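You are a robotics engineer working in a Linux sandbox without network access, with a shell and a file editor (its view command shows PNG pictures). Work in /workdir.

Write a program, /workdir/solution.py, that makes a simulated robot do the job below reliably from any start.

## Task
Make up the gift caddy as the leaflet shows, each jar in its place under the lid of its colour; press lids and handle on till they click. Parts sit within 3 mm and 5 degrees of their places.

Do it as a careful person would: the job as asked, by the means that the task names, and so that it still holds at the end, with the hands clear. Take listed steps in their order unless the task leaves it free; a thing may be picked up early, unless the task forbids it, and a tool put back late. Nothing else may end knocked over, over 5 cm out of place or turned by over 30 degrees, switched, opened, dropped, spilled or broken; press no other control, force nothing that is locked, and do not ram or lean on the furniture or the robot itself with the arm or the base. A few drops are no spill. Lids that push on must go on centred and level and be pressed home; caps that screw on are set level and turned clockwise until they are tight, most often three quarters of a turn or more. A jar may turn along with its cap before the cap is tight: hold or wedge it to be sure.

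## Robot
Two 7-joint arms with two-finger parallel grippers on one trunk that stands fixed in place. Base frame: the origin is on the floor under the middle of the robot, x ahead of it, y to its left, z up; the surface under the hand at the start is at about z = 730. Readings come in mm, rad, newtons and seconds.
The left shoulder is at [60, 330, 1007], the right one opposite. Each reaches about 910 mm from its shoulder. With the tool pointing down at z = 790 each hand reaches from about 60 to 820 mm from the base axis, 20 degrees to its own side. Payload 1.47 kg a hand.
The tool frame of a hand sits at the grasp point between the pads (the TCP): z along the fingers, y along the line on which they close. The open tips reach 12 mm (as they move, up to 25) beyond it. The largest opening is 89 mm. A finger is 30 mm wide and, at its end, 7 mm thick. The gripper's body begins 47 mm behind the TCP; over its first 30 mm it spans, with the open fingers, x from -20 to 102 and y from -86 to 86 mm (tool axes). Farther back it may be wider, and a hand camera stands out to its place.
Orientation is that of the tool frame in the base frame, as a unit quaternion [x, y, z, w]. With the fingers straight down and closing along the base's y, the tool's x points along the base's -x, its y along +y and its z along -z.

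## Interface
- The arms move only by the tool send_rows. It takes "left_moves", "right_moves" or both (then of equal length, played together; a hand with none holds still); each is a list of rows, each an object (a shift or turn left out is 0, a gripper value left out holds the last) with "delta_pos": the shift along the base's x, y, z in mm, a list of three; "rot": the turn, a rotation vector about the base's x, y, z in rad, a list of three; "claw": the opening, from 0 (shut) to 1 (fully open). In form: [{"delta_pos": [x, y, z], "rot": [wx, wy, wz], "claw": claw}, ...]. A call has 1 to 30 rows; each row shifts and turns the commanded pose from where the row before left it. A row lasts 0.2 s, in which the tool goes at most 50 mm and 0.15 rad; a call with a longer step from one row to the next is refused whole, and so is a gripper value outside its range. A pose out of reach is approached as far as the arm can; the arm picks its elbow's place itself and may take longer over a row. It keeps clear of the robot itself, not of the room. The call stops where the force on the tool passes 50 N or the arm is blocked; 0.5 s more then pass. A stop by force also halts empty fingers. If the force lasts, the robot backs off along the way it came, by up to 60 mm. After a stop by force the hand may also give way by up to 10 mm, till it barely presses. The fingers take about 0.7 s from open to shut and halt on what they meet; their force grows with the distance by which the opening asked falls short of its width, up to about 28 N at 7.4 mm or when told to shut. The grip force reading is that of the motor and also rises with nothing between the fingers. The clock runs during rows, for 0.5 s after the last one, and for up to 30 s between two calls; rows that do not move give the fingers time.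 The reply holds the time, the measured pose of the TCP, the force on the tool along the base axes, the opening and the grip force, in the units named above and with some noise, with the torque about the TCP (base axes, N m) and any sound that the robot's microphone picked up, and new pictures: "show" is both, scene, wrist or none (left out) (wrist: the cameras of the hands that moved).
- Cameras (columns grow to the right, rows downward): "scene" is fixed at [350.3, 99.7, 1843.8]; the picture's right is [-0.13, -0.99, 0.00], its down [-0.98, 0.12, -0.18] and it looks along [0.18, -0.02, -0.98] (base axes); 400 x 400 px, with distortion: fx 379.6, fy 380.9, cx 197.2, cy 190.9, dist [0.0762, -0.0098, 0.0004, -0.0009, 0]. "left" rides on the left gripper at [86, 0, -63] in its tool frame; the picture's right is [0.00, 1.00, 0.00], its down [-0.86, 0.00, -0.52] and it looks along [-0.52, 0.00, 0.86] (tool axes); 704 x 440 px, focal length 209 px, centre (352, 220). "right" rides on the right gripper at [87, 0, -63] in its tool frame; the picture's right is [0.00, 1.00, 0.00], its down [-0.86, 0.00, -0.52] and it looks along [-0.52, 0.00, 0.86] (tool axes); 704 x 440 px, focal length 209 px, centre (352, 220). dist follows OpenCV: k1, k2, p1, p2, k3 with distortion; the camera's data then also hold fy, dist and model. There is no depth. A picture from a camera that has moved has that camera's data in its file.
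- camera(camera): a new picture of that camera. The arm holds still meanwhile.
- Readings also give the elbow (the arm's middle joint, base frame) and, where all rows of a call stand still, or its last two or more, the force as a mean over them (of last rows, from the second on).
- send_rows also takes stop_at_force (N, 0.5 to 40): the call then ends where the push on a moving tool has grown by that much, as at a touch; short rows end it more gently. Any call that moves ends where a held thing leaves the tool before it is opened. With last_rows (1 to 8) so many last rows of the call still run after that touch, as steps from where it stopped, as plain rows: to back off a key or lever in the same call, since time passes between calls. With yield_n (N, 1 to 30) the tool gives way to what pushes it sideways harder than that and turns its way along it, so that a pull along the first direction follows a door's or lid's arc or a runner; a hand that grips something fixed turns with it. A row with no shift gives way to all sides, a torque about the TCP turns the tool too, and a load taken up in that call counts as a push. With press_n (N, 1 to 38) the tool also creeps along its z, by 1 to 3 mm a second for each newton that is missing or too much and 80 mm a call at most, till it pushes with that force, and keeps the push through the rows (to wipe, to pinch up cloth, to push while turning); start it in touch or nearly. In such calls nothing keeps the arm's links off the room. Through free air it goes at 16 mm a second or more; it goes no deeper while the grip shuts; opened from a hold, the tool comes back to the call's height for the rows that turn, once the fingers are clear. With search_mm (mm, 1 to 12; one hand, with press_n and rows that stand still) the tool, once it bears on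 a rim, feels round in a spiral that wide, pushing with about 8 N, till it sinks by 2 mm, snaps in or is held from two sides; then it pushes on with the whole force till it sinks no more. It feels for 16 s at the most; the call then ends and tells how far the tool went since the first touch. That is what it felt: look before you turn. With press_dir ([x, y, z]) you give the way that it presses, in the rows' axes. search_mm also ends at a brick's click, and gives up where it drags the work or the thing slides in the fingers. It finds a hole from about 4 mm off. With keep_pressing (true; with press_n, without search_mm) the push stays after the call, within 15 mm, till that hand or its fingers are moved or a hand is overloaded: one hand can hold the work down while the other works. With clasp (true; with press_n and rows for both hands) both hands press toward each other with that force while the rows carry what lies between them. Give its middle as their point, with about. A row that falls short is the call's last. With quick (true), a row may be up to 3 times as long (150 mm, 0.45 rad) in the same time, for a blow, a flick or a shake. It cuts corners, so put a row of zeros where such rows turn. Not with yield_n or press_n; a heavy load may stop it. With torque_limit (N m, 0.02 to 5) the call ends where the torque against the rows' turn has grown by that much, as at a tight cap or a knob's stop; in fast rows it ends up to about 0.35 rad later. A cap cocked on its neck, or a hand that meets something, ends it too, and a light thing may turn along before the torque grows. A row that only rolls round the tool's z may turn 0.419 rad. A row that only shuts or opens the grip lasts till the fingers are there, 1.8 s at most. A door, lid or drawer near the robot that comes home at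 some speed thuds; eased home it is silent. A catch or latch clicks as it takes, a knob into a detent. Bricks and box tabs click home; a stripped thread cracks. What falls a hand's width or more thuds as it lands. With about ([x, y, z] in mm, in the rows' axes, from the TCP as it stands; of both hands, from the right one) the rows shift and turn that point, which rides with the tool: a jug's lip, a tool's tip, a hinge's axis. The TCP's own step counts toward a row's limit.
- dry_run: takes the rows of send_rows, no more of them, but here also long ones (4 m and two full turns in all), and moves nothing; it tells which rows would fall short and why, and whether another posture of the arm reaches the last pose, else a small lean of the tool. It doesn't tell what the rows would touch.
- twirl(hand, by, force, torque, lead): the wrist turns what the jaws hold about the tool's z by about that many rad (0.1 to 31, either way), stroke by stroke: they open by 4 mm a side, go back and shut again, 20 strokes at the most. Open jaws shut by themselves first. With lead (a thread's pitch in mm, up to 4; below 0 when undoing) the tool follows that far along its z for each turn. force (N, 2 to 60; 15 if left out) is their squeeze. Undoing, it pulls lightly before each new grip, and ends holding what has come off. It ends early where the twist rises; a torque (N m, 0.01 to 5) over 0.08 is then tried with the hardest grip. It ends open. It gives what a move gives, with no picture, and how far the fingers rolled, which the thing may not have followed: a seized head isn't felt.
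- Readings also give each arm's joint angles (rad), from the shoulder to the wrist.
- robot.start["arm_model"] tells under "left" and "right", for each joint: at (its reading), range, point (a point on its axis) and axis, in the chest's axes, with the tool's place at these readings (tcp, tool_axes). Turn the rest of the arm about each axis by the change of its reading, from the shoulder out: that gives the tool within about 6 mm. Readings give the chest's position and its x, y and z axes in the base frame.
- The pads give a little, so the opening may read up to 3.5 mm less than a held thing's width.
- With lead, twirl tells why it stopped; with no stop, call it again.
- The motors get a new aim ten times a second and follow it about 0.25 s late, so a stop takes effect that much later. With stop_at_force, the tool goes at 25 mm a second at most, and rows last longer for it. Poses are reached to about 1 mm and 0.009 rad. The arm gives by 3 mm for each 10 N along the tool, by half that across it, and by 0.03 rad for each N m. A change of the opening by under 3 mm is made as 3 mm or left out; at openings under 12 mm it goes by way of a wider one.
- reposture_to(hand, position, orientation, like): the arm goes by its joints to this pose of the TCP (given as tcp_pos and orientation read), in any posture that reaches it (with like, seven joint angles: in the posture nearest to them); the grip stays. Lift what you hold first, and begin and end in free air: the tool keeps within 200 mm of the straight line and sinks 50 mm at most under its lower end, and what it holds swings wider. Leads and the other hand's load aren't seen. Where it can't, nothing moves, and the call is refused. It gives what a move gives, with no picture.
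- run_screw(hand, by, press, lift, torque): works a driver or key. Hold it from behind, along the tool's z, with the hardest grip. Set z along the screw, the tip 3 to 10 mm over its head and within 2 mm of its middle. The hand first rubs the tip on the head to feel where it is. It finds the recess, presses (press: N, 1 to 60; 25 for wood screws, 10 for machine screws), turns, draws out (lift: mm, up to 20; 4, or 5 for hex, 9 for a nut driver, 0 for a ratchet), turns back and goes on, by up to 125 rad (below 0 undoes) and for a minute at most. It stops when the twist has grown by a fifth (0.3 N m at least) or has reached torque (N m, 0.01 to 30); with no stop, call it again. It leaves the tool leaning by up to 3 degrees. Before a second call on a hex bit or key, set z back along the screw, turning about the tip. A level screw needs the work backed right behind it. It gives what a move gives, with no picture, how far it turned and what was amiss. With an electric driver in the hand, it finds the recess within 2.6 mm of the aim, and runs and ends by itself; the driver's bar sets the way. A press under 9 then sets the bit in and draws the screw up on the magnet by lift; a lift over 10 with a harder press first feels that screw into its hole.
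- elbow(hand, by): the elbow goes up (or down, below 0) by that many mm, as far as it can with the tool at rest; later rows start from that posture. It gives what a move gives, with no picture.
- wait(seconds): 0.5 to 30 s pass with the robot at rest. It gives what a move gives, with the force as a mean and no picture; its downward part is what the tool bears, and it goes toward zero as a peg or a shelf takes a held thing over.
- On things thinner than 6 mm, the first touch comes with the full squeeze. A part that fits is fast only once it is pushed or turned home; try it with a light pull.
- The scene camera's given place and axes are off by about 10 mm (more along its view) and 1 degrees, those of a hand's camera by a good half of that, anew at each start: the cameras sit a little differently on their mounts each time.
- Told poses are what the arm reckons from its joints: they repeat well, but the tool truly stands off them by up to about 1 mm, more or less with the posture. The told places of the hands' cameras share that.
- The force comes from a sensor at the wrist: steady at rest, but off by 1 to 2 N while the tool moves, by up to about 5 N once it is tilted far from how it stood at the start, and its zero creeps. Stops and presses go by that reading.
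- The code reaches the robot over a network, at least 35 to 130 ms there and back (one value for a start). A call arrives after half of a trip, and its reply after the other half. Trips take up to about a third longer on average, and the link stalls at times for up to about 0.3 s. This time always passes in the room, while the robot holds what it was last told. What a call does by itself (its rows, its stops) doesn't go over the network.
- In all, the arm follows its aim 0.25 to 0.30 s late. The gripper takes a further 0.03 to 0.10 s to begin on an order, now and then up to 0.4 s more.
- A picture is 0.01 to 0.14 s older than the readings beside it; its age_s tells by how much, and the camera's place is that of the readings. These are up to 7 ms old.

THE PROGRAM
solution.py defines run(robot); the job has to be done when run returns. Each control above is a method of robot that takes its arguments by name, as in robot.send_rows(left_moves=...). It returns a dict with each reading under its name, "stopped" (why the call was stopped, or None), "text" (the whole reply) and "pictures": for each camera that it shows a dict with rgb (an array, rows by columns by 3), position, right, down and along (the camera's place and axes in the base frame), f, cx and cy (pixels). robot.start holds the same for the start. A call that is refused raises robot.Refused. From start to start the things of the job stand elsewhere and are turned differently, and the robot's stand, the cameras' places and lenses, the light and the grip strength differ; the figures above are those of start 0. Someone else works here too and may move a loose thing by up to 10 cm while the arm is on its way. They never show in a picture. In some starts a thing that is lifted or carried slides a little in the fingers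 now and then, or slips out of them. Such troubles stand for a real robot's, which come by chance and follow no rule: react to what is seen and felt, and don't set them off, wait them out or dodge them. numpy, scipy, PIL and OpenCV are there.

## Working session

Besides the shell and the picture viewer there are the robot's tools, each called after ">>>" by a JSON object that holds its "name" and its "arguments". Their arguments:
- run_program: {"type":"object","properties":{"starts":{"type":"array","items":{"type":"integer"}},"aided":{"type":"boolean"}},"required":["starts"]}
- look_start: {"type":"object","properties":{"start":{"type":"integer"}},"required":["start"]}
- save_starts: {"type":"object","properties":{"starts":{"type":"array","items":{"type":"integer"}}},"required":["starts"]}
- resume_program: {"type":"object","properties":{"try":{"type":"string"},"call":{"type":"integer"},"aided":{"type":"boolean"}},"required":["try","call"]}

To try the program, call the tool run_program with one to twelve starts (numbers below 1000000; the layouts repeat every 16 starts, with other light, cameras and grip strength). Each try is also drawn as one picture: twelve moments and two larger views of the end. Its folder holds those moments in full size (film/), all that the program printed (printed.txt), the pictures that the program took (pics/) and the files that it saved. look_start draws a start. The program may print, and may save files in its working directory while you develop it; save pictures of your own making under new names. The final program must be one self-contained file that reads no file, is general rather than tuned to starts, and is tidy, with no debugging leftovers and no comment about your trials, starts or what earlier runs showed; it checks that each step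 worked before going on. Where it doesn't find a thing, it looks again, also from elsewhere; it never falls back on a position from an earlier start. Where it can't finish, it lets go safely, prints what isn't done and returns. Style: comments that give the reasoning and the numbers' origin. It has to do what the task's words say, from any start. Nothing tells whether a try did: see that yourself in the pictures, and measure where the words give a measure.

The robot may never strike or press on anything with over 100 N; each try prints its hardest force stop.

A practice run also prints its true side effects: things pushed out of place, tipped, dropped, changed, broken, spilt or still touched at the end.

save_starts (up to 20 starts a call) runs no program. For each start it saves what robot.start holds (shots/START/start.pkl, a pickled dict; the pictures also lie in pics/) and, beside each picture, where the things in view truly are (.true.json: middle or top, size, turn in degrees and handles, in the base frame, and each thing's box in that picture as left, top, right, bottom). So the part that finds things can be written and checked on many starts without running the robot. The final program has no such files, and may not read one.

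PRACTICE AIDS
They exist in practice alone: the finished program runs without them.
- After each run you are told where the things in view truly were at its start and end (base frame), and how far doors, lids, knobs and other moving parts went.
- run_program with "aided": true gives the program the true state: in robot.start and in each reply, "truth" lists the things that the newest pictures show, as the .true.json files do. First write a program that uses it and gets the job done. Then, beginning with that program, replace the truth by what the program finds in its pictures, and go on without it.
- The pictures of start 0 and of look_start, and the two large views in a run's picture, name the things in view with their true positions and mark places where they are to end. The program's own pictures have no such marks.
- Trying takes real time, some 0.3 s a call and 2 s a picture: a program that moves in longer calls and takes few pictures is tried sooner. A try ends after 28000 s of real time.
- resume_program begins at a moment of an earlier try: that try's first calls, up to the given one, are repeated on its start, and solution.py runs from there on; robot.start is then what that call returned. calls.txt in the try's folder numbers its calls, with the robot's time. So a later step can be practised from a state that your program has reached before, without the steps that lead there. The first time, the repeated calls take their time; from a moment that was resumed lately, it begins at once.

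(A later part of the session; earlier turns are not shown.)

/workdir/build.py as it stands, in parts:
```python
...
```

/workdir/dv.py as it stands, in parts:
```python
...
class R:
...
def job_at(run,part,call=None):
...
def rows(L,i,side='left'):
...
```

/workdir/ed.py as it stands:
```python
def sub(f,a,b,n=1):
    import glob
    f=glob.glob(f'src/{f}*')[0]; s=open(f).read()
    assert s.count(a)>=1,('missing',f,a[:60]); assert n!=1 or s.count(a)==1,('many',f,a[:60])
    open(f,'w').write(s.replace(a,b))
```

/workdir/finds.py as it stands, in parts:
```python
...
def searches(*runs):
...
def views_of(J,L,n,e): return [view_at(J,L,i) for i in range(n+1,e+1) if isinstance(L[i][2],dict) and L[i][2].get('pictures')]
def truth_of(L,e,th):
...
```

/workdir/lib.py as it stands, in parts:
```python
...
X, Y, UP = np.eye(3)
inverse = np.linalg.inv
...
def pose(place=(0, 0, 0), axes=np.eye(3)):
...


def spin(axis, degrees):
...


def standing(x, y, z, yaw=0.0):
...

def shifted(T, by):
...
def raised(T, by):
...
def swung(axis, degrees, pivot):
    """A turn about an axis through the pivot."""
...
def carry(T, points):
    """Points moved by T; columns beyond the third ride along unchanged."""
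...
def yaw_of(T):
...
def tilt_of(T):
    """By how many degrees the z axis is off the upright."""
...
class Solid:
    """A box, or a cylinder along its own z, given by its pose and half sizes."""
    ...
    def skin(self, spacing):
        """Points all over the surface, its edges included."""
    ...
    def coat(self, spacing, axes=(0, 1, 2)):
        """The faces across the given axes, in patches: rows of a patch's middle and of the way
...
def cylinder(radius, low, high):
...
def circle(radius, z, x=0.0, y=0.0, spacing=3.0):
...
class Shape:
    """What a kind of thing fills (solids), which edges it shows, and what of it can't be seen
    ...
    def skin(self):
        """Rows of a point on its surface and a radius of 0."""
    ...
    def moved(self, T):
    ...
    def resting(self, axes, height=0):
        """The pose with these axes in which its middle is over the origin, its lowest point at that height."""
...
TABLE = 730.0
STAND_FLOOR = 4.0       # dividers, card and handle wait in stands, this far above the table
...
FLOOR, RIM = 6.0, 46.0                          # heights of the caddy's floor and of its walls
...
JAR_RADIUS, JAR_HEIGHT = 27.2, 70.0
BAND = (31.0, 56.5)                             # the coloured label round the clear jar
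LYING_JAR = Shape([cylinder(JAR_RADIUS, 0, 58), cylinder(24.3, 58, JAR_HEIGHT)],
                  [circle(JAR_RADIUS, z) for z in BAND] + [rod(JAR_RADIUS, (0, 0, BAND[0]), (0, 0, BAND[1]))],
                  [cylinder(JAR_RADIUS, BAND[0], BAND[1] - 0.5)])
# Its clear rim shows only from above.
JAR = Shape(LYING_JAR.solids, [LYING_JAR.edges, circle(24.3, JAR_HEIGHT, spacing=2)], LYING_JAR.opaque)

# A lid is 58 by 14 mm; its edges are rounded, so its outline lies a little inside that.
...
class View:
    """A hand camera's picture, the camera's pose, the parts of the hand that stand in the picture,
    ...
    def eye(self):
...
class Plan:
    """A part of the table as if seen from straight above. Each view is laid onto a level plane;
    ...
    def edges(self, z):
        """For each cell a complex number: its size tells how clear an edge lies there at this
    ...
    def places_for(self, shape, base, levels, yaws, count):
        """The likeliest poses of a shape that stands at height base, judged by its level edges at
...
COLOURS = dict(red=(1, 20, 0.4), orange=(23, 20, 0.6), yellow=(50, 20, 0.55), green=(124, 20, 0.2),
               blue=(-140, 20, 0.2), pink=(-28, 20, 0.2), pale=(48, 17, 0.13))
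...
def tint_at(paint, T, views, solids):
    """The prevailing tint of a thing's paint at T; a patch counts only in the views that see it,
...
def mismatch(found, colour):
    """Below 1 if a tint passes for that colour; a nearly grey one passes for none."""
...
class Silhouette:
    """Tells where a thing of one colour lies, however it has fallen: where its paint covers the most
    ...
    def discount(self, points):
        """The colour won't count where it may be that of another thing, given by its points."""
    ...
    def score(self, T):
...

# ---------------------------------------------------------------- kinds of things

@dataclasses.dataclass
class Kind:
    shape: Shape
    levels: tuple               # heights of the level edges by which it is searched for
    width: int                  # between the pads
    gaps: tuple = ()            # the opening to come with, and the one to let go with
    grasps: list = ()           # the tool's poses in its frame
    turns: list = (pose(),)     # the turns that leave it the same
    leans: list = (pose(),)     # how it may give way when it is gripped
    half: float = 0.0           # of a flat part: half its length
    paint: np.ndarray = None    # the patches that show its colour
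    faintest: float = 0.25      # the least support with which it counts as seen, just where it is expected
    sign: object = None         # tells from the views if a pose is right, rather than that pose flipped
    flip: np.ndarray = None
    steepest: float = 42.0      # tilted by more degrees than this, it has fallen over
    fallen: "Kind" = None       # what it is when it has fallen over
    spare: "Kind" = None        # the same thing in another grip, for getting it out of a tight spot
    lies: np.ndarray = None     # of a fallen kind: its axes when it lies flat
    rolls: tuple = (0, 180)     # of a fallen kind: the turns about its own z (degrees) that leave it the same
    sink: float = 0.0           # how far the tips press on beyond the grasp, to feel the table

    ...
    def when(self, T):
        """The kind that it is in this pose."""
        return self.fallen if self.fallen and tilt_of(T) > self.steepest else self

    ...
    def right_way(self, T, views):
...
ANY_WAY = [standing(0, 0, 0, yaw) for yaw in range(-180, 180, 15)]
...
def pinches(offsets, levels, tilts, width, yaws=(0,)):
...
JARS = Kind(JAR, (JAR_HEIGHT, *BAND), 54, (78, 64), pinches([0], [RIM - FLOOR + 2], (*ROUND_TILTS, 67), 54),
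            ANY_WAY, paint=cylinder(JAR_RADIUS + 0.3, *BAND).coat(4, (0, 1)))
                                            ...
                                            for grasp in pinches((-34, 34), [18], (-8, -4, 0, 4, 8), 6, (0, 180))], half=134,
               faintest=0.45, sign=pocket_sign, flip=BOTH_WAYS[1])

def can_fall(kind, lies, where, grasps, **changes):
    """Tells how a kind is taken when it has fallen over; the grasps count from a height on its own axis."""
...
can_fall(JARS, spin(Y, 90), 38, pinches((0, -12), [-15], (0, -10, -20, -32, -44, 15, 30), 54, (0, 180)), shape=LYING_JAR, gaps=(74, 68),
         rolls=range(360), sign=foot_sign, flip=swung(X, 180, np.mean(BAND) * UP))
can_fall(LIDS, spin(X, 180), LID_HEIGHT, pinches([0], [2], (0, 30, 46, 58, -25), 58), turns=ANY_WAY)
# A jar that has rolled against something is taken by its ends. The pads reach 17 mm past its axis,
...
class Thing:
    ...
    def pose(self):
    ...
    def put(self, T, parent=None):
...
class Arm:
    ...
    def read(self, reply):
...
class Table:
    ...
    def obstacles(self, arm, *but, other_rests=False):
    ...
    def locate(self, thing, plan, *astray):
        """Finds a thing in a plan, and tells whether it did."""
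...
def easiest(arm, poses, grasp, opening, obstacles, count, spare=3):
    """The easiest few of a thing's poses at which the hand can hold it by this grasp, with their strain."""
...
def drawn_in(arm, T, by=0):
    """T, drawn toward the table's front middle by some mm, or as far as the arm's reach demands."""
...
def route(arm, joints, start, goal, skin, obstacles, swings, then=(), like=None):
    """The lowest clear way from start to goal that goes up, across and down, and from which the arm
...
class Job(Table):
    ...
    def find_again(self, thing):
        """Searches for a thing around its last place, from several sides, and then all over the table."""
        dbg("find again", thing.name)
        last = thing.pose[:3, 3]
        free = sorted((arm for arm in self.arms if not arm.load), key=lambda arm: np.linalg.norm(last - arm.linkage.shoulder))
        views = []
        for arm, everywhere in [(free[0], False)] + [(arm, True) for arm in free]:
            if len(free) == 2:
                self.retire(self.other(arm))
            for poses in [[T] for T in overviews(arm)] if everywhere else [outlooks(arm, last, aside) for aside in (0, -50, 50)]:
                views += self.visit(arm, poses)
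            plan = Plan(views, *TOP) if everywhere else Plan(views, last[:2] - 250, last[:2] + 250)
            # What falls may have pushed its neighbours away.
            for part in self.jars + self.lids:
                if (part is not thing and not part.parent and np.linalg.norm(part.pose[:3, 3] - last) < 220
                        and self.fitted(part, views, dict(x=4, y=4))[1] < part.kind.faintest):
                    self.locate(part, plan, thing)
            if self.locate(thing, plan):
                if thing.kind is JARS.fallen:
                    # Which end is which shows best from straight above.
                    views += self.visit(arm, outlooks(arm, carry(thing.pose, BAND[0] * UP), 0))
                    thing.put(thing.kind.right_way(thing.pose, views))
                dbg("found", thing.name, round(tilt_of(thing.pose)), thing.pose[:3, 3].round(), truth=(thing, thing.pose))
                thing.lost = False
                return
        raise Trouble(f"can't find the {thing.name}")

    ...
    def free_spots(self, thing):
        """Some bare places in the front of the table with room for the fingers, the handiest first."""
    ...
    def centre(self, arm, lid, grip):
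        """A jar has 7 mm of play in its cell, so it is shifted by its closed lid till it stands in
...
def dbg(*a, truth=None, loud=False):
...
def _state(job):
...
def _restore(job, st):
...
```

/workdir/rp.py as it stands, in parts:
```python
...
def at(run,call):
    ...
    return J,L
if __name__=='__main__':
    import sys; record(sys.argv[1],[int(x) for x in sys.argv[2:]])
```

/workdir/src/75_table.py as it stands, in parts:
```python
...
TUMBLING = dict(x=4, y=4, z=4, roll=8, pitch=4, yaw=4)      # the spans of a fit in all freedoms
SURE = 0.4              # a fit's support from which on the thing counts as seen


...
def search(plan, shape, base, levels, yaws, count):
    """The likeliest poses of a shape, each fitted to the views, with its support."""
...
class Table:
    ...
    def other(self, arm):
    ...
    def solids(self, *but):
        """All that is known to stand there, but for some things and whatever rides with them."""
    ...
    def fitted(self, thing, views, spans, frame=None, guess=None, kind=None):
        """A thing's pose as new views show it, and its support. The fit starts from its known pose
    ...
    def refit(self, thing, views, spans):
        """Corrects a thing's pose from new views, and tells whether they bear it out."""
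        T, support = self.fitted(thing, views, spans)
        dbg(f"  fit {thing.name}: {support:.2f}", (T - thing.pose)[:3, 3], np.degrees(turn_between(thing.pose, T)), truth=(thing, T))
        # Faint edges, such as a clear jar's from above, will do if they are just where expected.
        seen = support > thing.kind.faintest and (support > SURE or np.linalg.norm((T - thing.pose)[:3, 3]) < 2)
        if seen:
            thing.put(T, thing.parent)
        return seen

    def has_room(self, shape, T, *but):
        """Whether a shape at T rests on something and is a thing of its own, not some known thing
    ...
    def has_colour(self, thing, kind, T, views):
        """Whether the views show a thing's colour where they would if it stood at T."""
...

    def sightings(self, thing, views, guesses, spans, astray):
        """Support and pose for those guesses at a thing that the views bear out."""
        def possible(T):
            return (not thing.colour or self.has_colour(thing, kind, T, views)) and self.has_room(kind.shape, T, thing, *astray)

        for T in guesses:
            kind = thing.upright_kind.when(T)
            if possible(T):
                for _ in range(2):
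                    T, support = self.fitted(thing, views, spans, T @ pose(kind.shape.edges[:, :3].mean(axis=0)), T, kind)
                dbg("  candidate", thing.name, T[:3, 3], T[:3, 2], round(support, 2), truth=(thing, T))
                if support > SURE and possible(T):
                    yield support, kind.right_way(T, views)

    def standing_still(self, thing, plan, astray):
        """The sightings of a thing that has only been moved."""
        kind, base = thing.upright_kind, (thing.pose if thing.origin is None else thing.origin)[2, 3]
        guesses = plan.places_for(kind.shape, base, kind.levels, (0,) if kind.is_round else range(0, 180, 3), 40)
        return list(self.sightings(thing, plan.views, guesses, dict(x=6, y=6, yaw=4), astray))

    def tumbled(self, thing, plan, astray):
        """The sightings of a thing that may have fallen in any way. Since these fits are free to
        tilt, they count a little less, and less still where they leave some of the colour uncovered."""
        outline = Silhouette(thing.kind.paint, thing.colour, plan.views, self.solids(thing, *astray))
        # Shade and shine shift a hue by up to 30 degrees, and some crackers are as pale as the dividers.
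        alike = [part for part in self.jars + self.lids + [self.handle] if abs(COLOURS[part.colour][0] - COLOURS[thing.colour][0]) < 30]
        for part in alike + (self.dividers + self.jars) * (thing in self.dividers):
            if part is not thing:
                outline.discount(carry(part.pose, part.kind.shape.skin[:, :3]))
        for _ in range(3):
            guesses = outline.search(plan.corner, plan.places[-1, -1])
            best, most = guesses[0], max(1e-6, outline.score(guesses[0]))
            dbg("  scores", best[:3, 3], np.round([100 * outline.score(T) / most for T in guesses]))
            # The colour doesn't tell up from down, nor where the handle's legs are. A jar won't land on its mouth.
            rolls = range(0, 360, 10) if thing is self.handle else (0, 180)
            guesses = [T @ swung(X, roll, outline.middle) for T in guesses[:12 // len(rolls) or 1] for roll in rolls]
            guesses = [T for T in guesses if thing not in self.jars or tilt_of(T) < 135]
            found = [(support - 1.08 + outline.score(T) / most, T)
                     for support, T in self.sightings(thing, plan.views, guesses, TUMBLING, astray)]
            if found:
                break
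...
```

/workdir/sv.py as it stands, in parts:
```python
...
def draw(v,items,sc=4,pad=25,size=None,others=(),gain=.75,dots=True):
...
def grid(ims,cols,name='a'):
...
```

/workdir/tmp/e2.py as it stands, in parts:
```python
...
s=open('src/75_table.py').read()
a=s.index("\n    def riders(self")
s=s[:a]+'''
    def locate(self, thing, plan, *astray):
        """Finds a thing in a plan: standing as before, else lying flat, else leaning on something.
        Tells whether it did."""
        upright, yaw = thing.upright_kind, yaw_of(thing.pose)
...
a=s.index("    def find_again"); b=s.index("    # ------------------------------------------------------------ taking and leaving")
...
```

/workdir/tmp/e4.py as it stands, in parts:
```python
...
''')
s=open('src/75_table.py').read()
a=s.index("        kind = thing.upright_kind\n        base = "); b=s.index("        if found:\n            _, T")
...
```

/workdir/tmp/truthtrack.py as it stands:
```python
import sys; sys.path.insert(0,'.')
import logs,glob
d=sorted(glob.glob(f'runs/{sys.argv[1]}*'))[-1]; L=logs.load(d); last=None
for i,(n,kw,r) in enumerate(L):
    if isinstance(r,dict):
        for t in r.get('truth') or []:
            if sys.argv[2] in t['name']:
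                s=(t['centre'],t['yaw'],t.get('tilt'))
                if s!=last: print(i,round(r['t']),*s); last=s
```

```bash
cd /workdir && cat src/10_geometry.py | sed -n 1,94p; sed -n '/^class Shape/,$p' src/30_solids.py; sed -n '/def coat/,/^$/p' src/30_solids.py; cat src/40_hand.py; cat tmp/rp?.txt; ls tmp/at_* | wc -l
```

```text
import contextlib
import dataclasses
import functools
import itertools

import cv2
import numpy as np
from scipy import fft
from scipy.optimize import least_squares, linear_sum_assignment
from scipy.spatial.transform import Rotation

X, Y, UP = np.eye(3)
inverse = np.linalg.inv


# ---------------------------------------------------------------- poses (4 x 4, mm and degrees)

def pose(place=(0, 0, 0), axes=np.eye(3)):
    T = np.eye(4)
    T[:3, :3], T[:3, 3] = axes, place
    return T


def spin(axis, degrees):
    return Rotation.from_rotvec(np.radians(degrees) * np.asarray(axis, float)).as_matrix()


def standing(x, y, z, yaw=0.0):
    return pose((x, y, z), spin(UP, yaw))


def shifted(T, by):
    return pose(T[:3, 3] + by, T[:3, :3])


def raised(T, by):
    return shifted(T, by * UP)


def backed(T, by):
    """A tool's pose drawn back between its pads: straight up if they stand upright, and the more
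    along the fingers the flatter they lie."""
    up = UP - T[2, 1] * T[:3, 1]
    return shifted(T, by * unit(up - (1 - np.linalg.norm(up)) * T[:3, 2]))


def swung(axis, degrees, pivot):
    """A turn about an axis through the pivot."""
    R = spin(axis, degrees)
    return pose(pivot - R @ pivot, R)


def carry(T, points):
    """Points moved by T; columns beyond the third ride along unchanged."""
    points = np.array(points, float)
    points[..., :3] = points[..., :3] @ T[:3, :3].T + T[:3, 3]
    return points


def turn_between(A, B):
    """The rotation vector (base axes, rad) that takes A's axes to B's."""
    return Rotation.from_matrix(B[:3, :3] @ A[:3, :3].T).as_rotvec()


def between(A, B, share):
    turn = Rotation.from_rotvec(share * turn_between(A, B)).as_matrix()
    return pose(A[:3, 3] + share * (B[:3, 3] - A[:3, 3]), turn @ A[:3, :3])


def steps_between(A, B, length):
    """How many steps lead from A to B if each goes at most that many mm, or 3 mrad for each mm."""
    return int(max(np.linalg.norm(B[:3, 3] - A[:3, 3]), np.linalg.norm(turn_between(A, B)) / 0.003) / length) + 1


def yaw_of(T):
    return np.degrees(np.arctan2(T[1, 0], T[0, 0]))


def tilt_of(T):
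    """By how many degrees the z axis is off the upright."""
    return np.degrees(np.arccos(np.clip(T[2, 2], -1, 1)))


def wrapped(degrees):
    return (degrees + 180) % 360 - 180


def unit(v):
    return v / (np.linalg.norm(v, axis=-1, keepdims=True) + 1e-12)


def tool_axes(yaw, tilt, roll=0):
    """Fingers down with the camera toward yaw; tilt leans the tips that way, roll sideways."""
    return spin(UP, yaw) @ spin(Y, -tilt) @ spin(X, 180 + roll)
class Shape:
    """What a kind of thing fills (solids), which edges it shows, and what of it can't be seen
    through (all of it, unless told), in its own frame."""

    def __init__(self, solids, edges, opaque=None):
        self.solids, self.edges, self.opaque = solids, np.vstack(edges), opaque or solids

    def skin(self):
        """Rows of a point on its surface and a radius of 0."""
        return np.pad(np.vstack([solid.skin(12) for solid in self.solids]), ((0, 0), (0, 1)))

    def __add__(self, other):
        return Shape(self.solids + other.solids, [self.edges, other.edges])

    def moved(self, T):
        edges = np.c_[carry(T, self.edges[:, :3]), self.edges[:, 3:6] @ T[:3, :3].T, self.edges[:, 6]]
        return Shape(self.at(T), [edges], [solid.placed(T) for solid in self.opaque])

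    def at(self, T):
        return [solid.placed(T) for solid in self.solids]

    def resting(self, axes, height=0):
        """The pose with these axes in which its middle is over the origin, its lowest point at that height."""
        points = self.skin[:, :3] @ axes.T
        low, high = points.min(axis=0), points.max(axis=0)
        return pose((*-(low + high)[:2] / 2, height - low[2]), axes)
    def coat(self, spacing, axes=(0, 1, 2)):
        """The faces across the given axes, in patches: rows of a patch's middle and of the way
        that it faces, which is as long as its area."""
        rows = []
        for axis, sign in itertools.product(axes, (1, -1)):
            counts = np.where(np.arange(3) == axis, 1, np.ceil(2 * self.half / spacing)).astype(int)
            cells = (2 * np.array(list(np.ndindex(*counts))) + 1) / counts - 1
            cells[:, axis] = sign
            facing = unit(cells * ((1, 1, 0) if self.is_round and axis < 2 else np.arange(3) == axis))
            area = np.prod(2 * self.half / counts) / (2 * self.half[axis]) * (np.pi / 4 if self.is_round else 1)
            rows.append(np.c_[self.stretched(cells), area * facing @ self.T[:3, :3].T])
        return np.vstack(rows)



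# ---------------------------------------------------------------- the hand (tool frame)

WIDE_OPEN = 88.8
PAD_WIDTH = 30.0


def tip_length(opening):
    """How far the tips reach beyond the TCP: they swing on 55 mm links, from 12 mm to 25 mm."""
    return np.sqrt(55 ** 2 - (opening / 2 - 8.9) ** 2) - 29.8


def fingers(opening):
    """Each finger as boxes: its 7 mm end, its shank, and the links that flare out behind it."""
    tip, inner = tip_length(opening), opening / 2
    steps = ((0, 12, 7), (12, 42, 14), (42, 60, 30), (60, 85, 45))   # from, to behind the tip; thickness
    return [box((-15, 15), (side * inner, side * (inner + thick)), (tip - back, tip - front))
            for side in (1, -1) for front, back, thick in steps]


HAND_BODY = [
    box((-26, 32), (-55, 55), (-90, -44)),       # housing, front part
    box((-38, 40), (-48, 48), (-190, -90)),      # housing, back part and flange
    box((-58, -33), (-19, 19), (-121, -81)),     # cable box
]
HAND_CAMERA = box((40, 114), (-46, 46), (-102, -60))
CAMERA_AT = np.array([86.0, 0, -64])


@functools.cache
def hand_skin(opening):
    """Rows of a point on the hand and the radius that it stands for: the finger ends are known
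    closely, the rest only to some 4 mm."""
    parts = fingers(opening)
    fine, coarse = parts[:2] + parts[4:6], parts[2:4] + parts[6:] + HAND_BODY + [HAND_CAMERA]
    return np.vstack([np.c_[points, np.full(len(points), radius)]
                      for solids, spacing, radius in ((fine, 8, 0), (coarse, 16, 4))
                      for points in (solid.skin(spacing) for solid in solids)])


def pinch(x, level, yaw, tilt, width):
    """The tool's pose, in a thing's frame, for taking it from above at x. The fingers' lowest
    corner is at the given level, and the more they lean, the nearer that corner they touch."""
    axes, slant = tool_axes(yaw, tilt), np.sin(np.radians(tilt))
    aside = np.clip(18 * slant, -7, 7)
    return pose((x, 0, level + PAD_WIDTH / 2 * abs(slant) - aside * slant) - axes @ (-aside, 0, tip_length(width)), axes)


def fingertips_on(point, axes):
    """The tool's pose in which the shut fingers touch a point from above; if they lean, with a corner."""
    return pose(point - axes @ (np.clip(-100 * axes[2, 0], -13, 13), 0, tip_length(0)), axes)


# The outline of the open fingers' ends as the hand's own camera sees it. Their edges are rounded,
# so it lies a little inside the boxes above.
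FINGER_OUTLINE = Shape([], [edge for s in (1, -1) for edge in (
    line((-11, s * 45.8, 12.2), (11, s * 45.8, 12.2), spacing=1),
    line((-15, s * 44.85, 7), (-15, s * 44.85, -20), spacing=1),
    line((15, s * 47.5, 10.2), (15, s * 50, 10.2), spacing=0.3),
    line((15, s * 52.1, 8), (15, s * 52.1, 2), spacing=0.5))])
25
```

```bash
cd /workdir && mkdir -p tmp/cases && cat > mkcases.py <<'E'
from finds import *
import sys,os
for run,part,n,e,name in searches(*sys.argv[1:]):
    f=f'tmp/cases/{run}_{e:03d}.pkl'
    if os.path.exists(f): continue
    try:
        if globals().get('key')!=(run,part): J0,L=job_at(run,part); key=(run,part)
        J,own=J0,[J0.caddy]+J0.parts; th=next(t for t in own if t.name==name); V=views_of(J,L,n,e); tr=truth_of(L,e,th)
    except Exception as x: print('skip',run,n,repr(x)[:60]); continue
    if not tr or not V: print('no truth',run,n,name); continue
    st=lib._state(J); st['start']=dict(J.robot.start,pictures={h: dict(position=[0,0,0],right=X,down=Y,along=UP) for h in('left','right')})
    for i,t in enumerate(own):
        u=truth_of(L,e,t) if t in J.jars+J.lids and t is not th and not t.parent else None
        if u and not u[0].get('tilt') and np.linalg.norm(t.pose[:2,3]-u[0]['centre'][:2])>12 and (t in J.lids or abs(u[0]['centre'][2]-765)<3): st['things'][i]=(None,standing(*u[0]['centre'][:2],TABLE))
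    looked=np.mean([v.eye+v.camera[:3,2]*(TABLE+20-v.eye[2])/v.camera[2,2] for v in V[:3]],axis=0)
    plain=lambda S:[(s.T,s.half,s.is_round) for s in S]
    pickle.dump(dict(st=st,k=own.index(th),truth=tr,looked=looked,views=[(dict(rgb=cv2.imencode('.png',v.rgb)[1],f=v.focal,cx=v.centre[0]+.5,cy=v.centre[1]+.5),v.camera,plain(v.blind),v.white) for v in V]),open(f,'wb'))
E
cat > t_find.py <<'E'
"""t_find.py PATTERN [-v] [-d] [-0|-1] [kind]: the finder on saved searches"""
from dv import *
import sys,time
def load(f):
    c=pickle.load(open(f,'rb')); r=R(); r.start=c['st']['start']; J=Job(r); lib._restore(J,c['st']); th=([J.caddy]+J.parts)[c['k']]; th.origin=th.pose
    V=[View(dict(p,rgb=cv2.imdecode(p['rgb'],1)),cam,[Solid(*b) for b in bl],w) for p,cam,bl,w in c['views']]
    return J,V,th,c
def middle(th,T): k=th.name.split()[-1]; return carry(T,(-4*(k=='caddy'),0,dict(caddy=23,divider=20,jar=35,lid=7,card=34,handle=72)[k]))
if __name__=='__main__':
  A=sys.argv[1:]; lib.dbg=lambda *a,**k: print('     ',*a) if '-v' in A else None
  F=sorted(sum((glob.glob(f'tmp/cases/*{p}*') for p in A if p[0].isdigit() or p[0]=='_'),[])); ims=[]; kinds=[a for a in A if a.isalpha()]; good=0
  for f in F[('-1' in A)::1+('-0' in A or '-1' in A)]:
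    J,V,th,c=load(f)
    if kinds and th.name.split()[-1] not in kinds: continue
    t=time.time(); plan=Plan(V,c['looked'][:2]-250,c['looked'][:2]+250); m=J.locate(th,plan); mid=middle(th,th.pose)
    tr=min(c['truth'],key=lambda t:np.linalg.norm(mid-t['centre'])); e=np.linalg.norm(mid-tr['centre']); dt=tilt_of(th.pose)-tr.get('tilt',tilt_of(th.pose))
    bad=not m or e>5 or abs(dt)>8; good+=not bad
    if bad or '-a' in A or m<0.5: print(f[10:-4].replace('start',''),th.name,tuple(map(int,tr['centre'])),tr.get('tilt'),f'm {float(m):.2f} e {e:.0f} tilt {tilt_of(th.pose):.0f} {time.time()-t:.0f}s','BAD'*bad,flush=True)
    if '-d' in A: ims+=[draw(v,[(th.kind.shape,th.pose)],size=300,pad=40) for v in (V*3)[:3]]
  print('good',good)
  if ims: grid(ims,6 if len(ims)>3 else 3)
E
OMP_NUM_THREADS=1 timeout 570 python mkcases.py 018 019 020 022 023 024 025 2>&1 | tail; ls tmp/cases | wc -l; du -sh tmp/cases; cat tmp/rp?.txt
```

```text
no truth 022_start28 394 handle
no truth 024_start21 301 orange lid
no truth 025_start16 494 orange lid
no truth 025_start16 515 orange lid
no truth 025_start29 705 orange lid
118
161M	tmp/cases
```

```bash
cd /workdir && cp -r src old/src_025 && cat > tmp/e5.py <<'E'
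from ed import sub
sub('35','''# Its clear rim shows only from above.
JAR = Shape(LYING_JAR.solids, [LYING_JAR.edges, circle(24.3, JAR_HEIGHT, spacing=2)], LYING_JAR.opaque)
''','''# Its clear rim and foot show only from above.
JAR, UPTURNED_JAR = (Shape(LYING_JAR.solids, [LYING_JAR.edges, circle(radius, z, spacing=2)], LYING_JAR.opaque)
                     for radius, z in ((24.3, JAR_HEIGHT), (27, 0)))
CRACKERS = cylinder(16, 57, 58).coat(4, [2])    # where its filling is seen from above, either way up
''')
sub('65','''    faintest: float = 0.25      # the least support with which it counts as seen, just where it is expected
''','''    sure: float = SURE          # the support with which it counts as seen, also a little off its known place
''')
sub('65','''# ---------------------------------------------------------------- kinds of things
''','''# ---------------------------------------------------------------- kinds of things

# A fit's support from which on a thing counts as seen, and that which will do just where it is expected.
SURE, FAINT = 0.4, 0.25

''')
sub('75','''SURE = 0.4              # a fit's support from which on the thing counts as seen
''','')
sub('65','faintest=0.45','sure=0.5')
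sub('65','return self.fallen if self.fallen and','return self.fallen.when(T) if self.fallen and')
sub('65','''rolls=range(360), sign=foot_sign, flip=swung(X, 180, np.mean(BAND) * UP))
''','''rolls=range(360), sign=foot_sign, flip=swung(X, 180, np.mean(BAND) * UP), steepest=138)
can_fall(JARS.fallen, spin(X, 180), JAR_HEIGHT, pinches([0], [RIM - FLOOR + 2], (0, 30, 46, 58, 67, -25), 54), shape=UPTURNED_JAR,
         gaps=JARS.gaps, turns=ANY_WAY, rolls=[0], sign=None)
''')
sub('75','''        seen = support > thing.kind.faintest and (support > SURE or np.linalg.norm((T - thing.pose)[:3, 3]) < 2)
''','''        seen = support > (FAINT if np.linalg.norm((T - thing.pose)[:3, 3]) < 2 else thing.kind.sure)
''')
sub('90','[1] < part.kind.faintest','[1] < FAINT')
s=open('src/75_table.py').read(); i=s.index('    def sightings(')
open('src/75_table.py','w').write(s[:i]+'''    def sightings(self, thing, views, guesses, spans, astray):
        """Support and pose for those guesses at a thing that the views bear out."""
        def possible(T):
            return (not thing.colour or self.has_colour(thing, kind, T, views)) and self.has_room(kind.shape, T, thing, *astray)

        for T in guesses:
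            kind = thing.upright_kind.when(T)
            if possible(T):
                for _ in range(2):
                    frame = T @ pose(kind.shape.edges[:, :3].mean(axis=0))
                    T, support = self.fitted(thing, views, spans, frame if spans is TUMBLING else pose(frame[:3, 3]), T, kind)
                dbg("  candidate", thing.name, T[:3, 3], T[:3, 2], round(support, 2), truth=(thing, T))
                if support > SURE and possible(T):
                    yield support, kind.right_way(T, views)

    def standing_still(self, thing, plan, astray):
        """The sightings of a thing that has only been moved."""
        kind = thing.upright_kind
        base = TABLE + STAND_FLOOR * (thing in (self.card, self.handle))
        guesses = plan.places_for(kind.shape, base, kind.levels, (0,) if kind.is_round else range(0, 180, 3), 40)
        return list(self.sightings(thing, plan.views, guesses, dict(x=6, y=6, yaw=4), astray))

    def in_cells(self, jar, views):
        """The sightings of a jar that has dropped into a free cell, either way up. The wood tinges
        its label there, so the crackers have to tell the colour."""
        for cell in (self.caddy.pose @ other.seat for other in self.jars if other.parent is not self.caddy):
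            if mismatch(tint_at(CRACKERS, cell, views, self.solids(jar)), jar.colour) < 1:
                for guess in (cell, cell @ swung(X, 180, JAR_HEIGHT / 2 * UP)):
                    T, support = self.fitted(jar, views, dict(x=7, y=7), cell, guess, JARS.when(guess))
                    dbg("  in cell", T[:3, 3], round(support, 2), truth=(jar, T))
                    if support > SURE:
                        yield support, T

    def tumbled(self, thing, plan, astray):
        """The sightings of a thing that may have fallen in any way. Those fits that are free to tilt
        count a little less, and less still where they leave some of the colour uncovered."""
        kind = thing.upright_kind
        outline = Silhouette(kind.paint, thing.colour, plan.views, self.solids(thing, *astray))
        # Shade and shine shift a hue by up to 30 degrees, and some crackers are as pale as the dividers.
        alike = [part for part in self.jars + self.lids + [self.handle] if abs(COLOURS[part.colour][0] - COLOURS[thing.colour][0]) < 30]
        for part in alike + (self.dividers + self.jars) * (thing in self.dividers):
            if part is not thing:
                outline.discount(carry(part.pose, part.kind.shape.skin[:, :3]))
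        for _ in range(3):
            guesses = outline.search(plan.corner, plan.places[-1, -1])
            best, most = guesses[0], max(1e-6, outline.score(guesses[0]))
            dbg("  scores", best[:3, 3], np.round([100 * outline.score(T) / most for T in guesses]))
            # The colour doesn't tell up from down, nor where the handle's legs are.
            rolls = range(0, 360, 10) if thing is self.handle else (0, 180)
            guesses = [T @ swung(X, roll, outline.middle) for T in guesses[:12 // len(rolls) or 1] for roll in rolls]
            found = [(support - 1.08 + outline.score(T) / most, T)
                     for support, T in self.sightings(thing, plan.views, guesses, TUMBLING, astray)]
            if kind.is_round:
                # Most likely it rests on the table: on one of its ends, or on its side.
                rests = [kind.shape.resting(axes, TABLE) for axes in
                         [np.eye(3), spin(X, 180)] + [spin(UP, yaw) @ spin(Y, 90) for yaw in range(0, 180, 30)]]
                guesses = [shifted(T, carry(best - T, outline.middle) * (1, 1, 0)) for T in rests]
                found += self.sightings(thing, plan.views, guesses, dict(x=10, y=10, yaw=15), astray)
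            if found:
                break
            outline.discount(carry(best, kind.paint[:, :3]))
        return found

    def locate(self, thing, plan, *astray):
        """Finds a thing in a plan. Gives the merit of the sighting, 0 if there is none."""
        found = [] if thing in self.dividers else self.standing_still(thing, plan, astray)
        if thing in self.jars:
            found += self.in_cells(thing, plan.views)
        if thing.colour and not any(merit > SURE + 0.15 for merit, _ in found):
            found += self.tumbled(thing, plan, astray)
        dbg("  merits", sorted(round(float(merit), 2) for merit, _ in found)[-6:])
        merit, T = max(found + [(0, None)], key=lambda seen: seen[0])
        if merit:
            thing.kind = thing.upright_kind.when(T)
            thing.put(T)
        return merit
''')
E
PYTHONPATH=. python tmp/e5.py && python build.py && export OMP_NUM_THREADS=1 && (timeout 1500 python t_find.py 0 -0 > tmp/f0.txt 2>&1 & timeout 1500 python t_find.py 0 -1 > tmp/f1.txt 2>&1; wait; cat tmp/f0.txt tmp/f1.txt | sort); cat tmp/rp?.txt; ls tmp/at_* | wc -l
```

```text
                                                                                                                                                                                                        ~~~~~^~~~
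                                                                                                                                                                                                        ~~~~~^~~~
    if bad or '-a' in A or m<0.5: print(f[10:-4].replace('start',''),th.name,tuple(map(int,tr['centre'])),tr.get('tilt'),f'm {float(m):.2f} e {e:.0f} tilt {tilt_of(th.pose):.0f} {time.time()-t:.0f}s','BAD'*bad,flush=True)
    if bad or '-a' in A or m<0.5: print(f[10:-4].replace('start',''),th.name,tuple(map(int,tr['centre'])),tr.get('tilt'),f'm {float(m):.2f} e {e:.0f} tilt {tilt_of(th.pose):.0f} {time.time()-t:.0f}s','BAD'*bad,flush=True)
  File "/workdir/t_find.py", line 18, in <module>
  File "/workdir/t_find.py", line 18, in <module>
Traceback (most recent call last):
Traceback (most recent call last):
TypeError: can't multiply sequence by non-int of type 'numpy.bool'
TypeError: can't multiply sequence by non-int of type 'numpy.bool'
30
```

```bash
cd /workdir && sed -i "s/'BAD'\*bad/'BAD'*int(bad)/" t_find.py && export OMP_NUM_THREADS=1 && (timeout 1500 python t_find.py 0 -0 > tmp/f0.txt 2>&1 & timeout 1500 python t_find.py 0 -1 > tmp/f1.txt 2>&1; wait; cat tmp/f0.txt tmp/f1.txt | sort)
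```

```text
Still running in the background as job /tmp/bash_jobs.1000/1989916cf544 (pid 11067).
```

```bash
cd /workdir && cat > tmp/h1.py <<'E'
import sys; sys.path.insert(0,'.')
from rp import *
J,L=at('025_start16',164); a=J.arms[0]; th=J.parts[5]; print(a.load and a.load.name,a.joints.round(2),a.pose[:3,3],th.pose[:3,3],th.kind is JARS.fallen)
J2,L=at('025_start16',165); print(J2.arms[0].pose[:3,3],J2.arms[0].joints.round(2)); rows(L,165)
spots=J.free_spots(th); print([s[:2,3] for s in spots])
grasp=inverse(th.local); ob=J.obstacles(a)
for sp in spots[:3]:
    puts=easiest(a,[sp@t for t in ANY_WAY],grasp,68,ob,6,spare=0)
    for c,T in puts:
        above=drawn_in(a,raised(T,30)@grasp)
        print(sp[:2,3],round(c,1),round(yaw_of(T)),round(180-tilt_of(T@grasp)),[bool(route(a,a.joints,a.pose,g,a.skin(0),ob,sw,th_)) for g,th_ in((above,[T@grasp]),(raised(above,15),[T@grasp]),(above,[])) for sw in(False,True)])
E
OMP_NUM_THREADS=1 python tmp/h1.py; cat tmp/f0.txt tmp/f1.txt | sort
```

```text
green jar [-0.1  1.   0.   1.1  0.3  1.3  0.8] [702.8 318.3 768.2] [682.2 285.2 756.9] True
[703.4 318.2 783.3] [-0.1  1.   0.   1.1  0.3  1.3  0.8]
from [702.8 318.3 768.2]
[702.8 318.3 773.2] [0. 0. 0.]
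[702.8 318.3 778.2] [0. 0. 0.]
[702.8 318.3 783.2] [0. 0. 0.]
-> [703.4, 318.2, 783.3] [-0.2, 0.1, -0.4] [-0.077, 1.0, 0.002, 1.049, 0.278, 1.306, 0.836] [334.0, 351.0, 1121.0] None
[array([520., 210.]), array([430.,  90.]), array([400., 120.]), array([520., 300.]), array([550., 330.]), array([430., 330.]), array([610., 360.]), array([490., -90.]), array([700., 330.]), array([640., 390.])]
[520. 210.] 11.1 75 70 [True, False, True, False, True, False]
[520. 210.] 11.4 90 70 [True, False, True, False, True, False]
[520. 210.] 12.5 105 70 [True, False, True, False, True, False]
[430.  90.] 8.6 15 70 [True, False, True, False, True, False]
[430.  90.] 8.9 30 70 [True, False, True, False, True, False]
[430.  90.] 9.3 45 70 [True, False, True, False, True, False]
[430.  90.] 12.6 -45 70 [False, False, False, False, False, False]
[430.  90.] 14.4 -135 70 [False, False, False, False, False, False]
[400. 120.] 8.9 30 70 [True, False, True, False, True, False]
[400. 120.] 9.3 45 70 [True, False, True, False, True, False]
[400. 120.] 9.6 60 70 [True, False, True, False, True, False]
[400. 120.] 12.2 75 70 [True, False, True, False, True, False]
022_17_052 caddy (732, 98, 753) 0 m 0.45 e 1 tilt 0 12s 
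023_20_206 yellow jar (430, -94, 765) 180 m 0.43 e 10 tilt 90 6s BAD
023_20_214 yellow jar (430, -94, 765) 180 m 0.44 e 0 tilt 0 5s BAD
023_20_222 yellow jar (430, -94, 765) 180 m 0.47 e 1 tilt 180 6s 
023_20_230 yellow jar (430, -94, 765) 180 m 0.45 e 11 tilt 90 5s BAD
023_20_238 yellow jar (430, -94, 765) 180 m 0.46 e 1 tilt 180 8s 
023_25_201 yellow jar (436, 241, 765) 180 m 0.46 e 1 tilt 180 6s 
023_34_138 red jar (641, 240, 757) 90 m 0.70 e 17 tilt 90 12s BAD
023_34_177 red jar (740, 436, 757) 90 m 0.72 e 16 tilt 90 22s BAD
024_16_189 red lid (448, -240, 737) 0 m 0.70 e 146 tilt 180 2s BAD
024_22_155 red jar (744, 431, 765) 0 m 0.50 e 2 tilt 0 7s 
024_22_184 yellow jar (621, 187, 757) 90 m 0.70 e 15 tilt 90 19s BAD
025_16_140 yellow jar (246, 153, 757) 90 m 0.49 e 11 tilt 90 23s BAD
025_19_308 green jar (683, 34, 771) 180 m 0.47 e 21 tilt 90 20s BAD
025_19_322 green jar (682, 34, 771) 180 m 0.48 e 2 tilt 180 18s 
025_19_350 green jar (682, 31, 771) 180 m 0.50 e 15 tilt 90 15s BAD
025_19_392 green jar (681, 28, 771) 180 m 0.48 e 21 tilt 90 17s BAD
025_22_170 caddy (733, 72, 753) 0 m 0.44 e 2 tilt 0 37s 
025_22_196 red jar (744, 431, 765) 0 m 0.48 e 2 tilt 0 6s 
025_22_272 yellow jar (620, 299, 757) 90 m 0.69 e 15 tilt 90 8s BAD
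025_22_740 orange lid (435, -164, 737) 0 m 0.64 e 77 tilt 0 2s BAD
025_29_111 red jar (698, 159, 771) 180 m 0.53 e 6 tilt 180 10s BAD
good 49
good 55
```

```bash
cd /workdir && awk '$1>=476 && $1<=506' runs/025_start19/dbg.txt | grep -v -E "cost|candidate" | cut -c1-170; python tmp/truthtrack.py 025_start19 'blue cracker' | sed -n 1,16p; awk '$1>=535 && $1<=563' runs/025_start29/dbg.txt | grep -v -E "candidate" | cut -c1-200
```

```text
476  1208 found blue jar 90 [ 717.  388.  756.]  ERR [ 1.4 -0.  -1. ]
476  1208 aside blue jar
479  1216   fit blue jar: 0.60 [-0.3 -2.5  0. ] [-0.   0.  -0.3]  ERR [ 0.8 -2.6 -1. ]
481  1220   gripped 53.2 [ 0.6 -0.   0.3] [ 0.2  0.4  0. ]
484  1228   lowered [  0.4   0.3  13.8] [-0.1  0.1  0.1] True
484  1228 TROUBLE something is in the way of the blue jar
489  1244   fit blue jar: 0.49 [ 1.1 -2.3 -3.9] [ 2.6  2.1 -0. ]  ERR [-1.1  3.  -1. ]
493  1251   fit blue jar: 0.40 [ 1.5  0.1  0. ] [ 0.  0.  0.]  ERR [ 0.4  3.2 -1. ]
498  1262   gripped 56.4 [-0.1 -0.   0.8] [-2.5  0.8  1.1]
500  1266   in hand 1 0.42 0.41  [-0.3 -0.5 -1.3]  ERR [-2.3  2.   1.3]
500  1266   fit caddy: 0.90 [ 0.3  0.4  0. ] [ 0.   0.   0.3]  ERR [ 0.3  0.5  0. ]
502  1272   lowered [ 0.4  0.1  5. ] [-0.3  0.4  0.2] True
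505  1276   fit caddy: 0.91 [-0.1 -0.1  0. ] [ 0.  0.  0.]  ERR [ 0.3  0.4  0. ]
505  1276   fit blue jar: 0.64 [ 6.7 -6.5  0. ] [ 0.  0.  0.]  ERR [ 0.4 -0.2  0. ]
505  1276 RESULT ok blue jar
505  1276 TROUBLE no hand can take the orange jar to its place
505  1276 RESULT FAIL orange jar no hand can take the orange jar to its place
0 0 [713.0, 400.0, 765.0] -92.0 0
468 1190 [722.0, 354.0, 757.0] -170.0 90
482 1222 [722.0, 354.0, 772.0] -170.0 90
483 1225 [551.0, 212.0, 778.0] -179.0 80
484 1228 [552.0, 213.0, 762.0] -179.0 80
485 1229 [552.0, 212.0, 786.0] -178.0 80
486 1237 [483.0, -6.0, 932.0] -70.0 11
487 1239 [483.0, -6.0, 933.0] -70.0 10
492 1250 [484.0, -6.0, 933.0] -70.0 10
493 1251 [483.0, -6.0, 933.0] -70.0 10
495 1255 [484.0, -6.0, 932.0] -70.0 10
496 1257 [484.0, -7.0, 932.0] -70.0 10
499 1265 [681.0, 98.0, 867.0] -40.0 12
501 1271 [680.0, 98.0, 777.0] -40.0 11
502 1272 [681.0, 98.0, 775.0] -40.0 11
503 1273 [683.0, 96.0, 773.0] -42.0 5
536  1207   lowered [ 0.2  0.9  0.1] [-0.5 -1.2  3.2] False
539  1211   fit yellow lid: 0.80 [ 0.3  0.   0. ] [ 0.  0. -0.]  ERR [ 0.4 -1.   0. ]
539  1211 yellow lid: left cost 13.2 tilt 8 x -0 yaw -30 -> -15 [ 0.6  0.5 -0.   1.9 -0.   0.6  0.1]
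543  1220   fit yellow lid: 0.93 [ 0.3  1.4  0. ] [ 0.  0.  0.]  ERR [ 0.7  0.4  0. ]
545  1224   gripped 58.1 [ 0.2  0.   1. ] [-0.3  0.   0.2]
546  1230 TROUBLE the left hand didn't get there: out of reach
548  1237    [stop] stopped in row 6 (left hand): the arm was blocked (hand on something outside); the commanded pose is now the measured one
548  1237 TROUBLE the left hand didn't get there: stopped in row 6 (left hand): the arm was blocked (hand on something outside); the commanded pose is now the measured one
550  1243 TROUBLE the left hand didn't get there: out of reach
553  1250   in hand 1 0.56 0.54  [-0.7  0.2  1.3]  ERR [ -2.6   2.1 -26.2]
553  1250   fit caddy: 0.90 [ 0.8  0.5  0. ] [ 0.   0.  -0.1]  ERR [ 0.5  0.7  0. ]
553  1250   fit yellow jar: 0.64 [-0.6  0.1  0. ] [ 0.  0.  0.]  ERR [ 0.2  1.4  0. ]
554  1254 TROUBLE the yellow lid caught on the jar's rim
560  1266   in hand 2 0.42 0.43  [ 1.4 -0.4  5.5]  ERR [ -2.7   2.8 -26.9]
560  1266   held  ERR [ -3.7   3.1 -24.2]
560  1266   fit caddy: 0.64 [ 0.4  0.2  0. ] [ 0.   0.   0.1]  ERR [ 0.9  0.8  0. ]
560  1266   fit yellow jar: 0.35 [ 8.1 -1.   0. ] [ 0.  0.  0.]  ERR [ 1.7  0.5 -2. ]
561  1269 TROUBLE the yellow lid caught on the jar's rim
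562  1270 TROUBLE the yellow lid can't be brought to its place
563  1272 TROUBLE the yellow lid can't be brought to its place
563  1272 RESULT FAIL yellow lid the yellow lid can't be brought to its place
```

```bash
cd /workdir && OMP_NUM_THREADS=1 python t_find.py 023_start20_206 023_start20_214 025_start19_308 025_start29_111 024_start16_189 025_start22_740 -d -a
```

```text
023_20_206 yellow jar (430, -94, 765) 180 m 0.43 e 10 tilt 90 8s BAD
023_20_214 yellow jar (430, -94, 765) 180 m 0.44 e 0 tilt 0 8s BAD
024_16_189 red lid (448, -240, 737) 0 m 0.70 e 146 tilt 180 1s BAD
025_19_308 green jar (683, 34, 771) 180 m 0.47 e 21 tilt 90 13s BAD
025_22_740 orange lid (435, -164, 737) 0 m 0.64 e 77 tilt 0 2s BAD
025_29_111 red jar (698, 159, 771) 180 m 0.53 e 6 tilt 180 12s BAD
good 0
```

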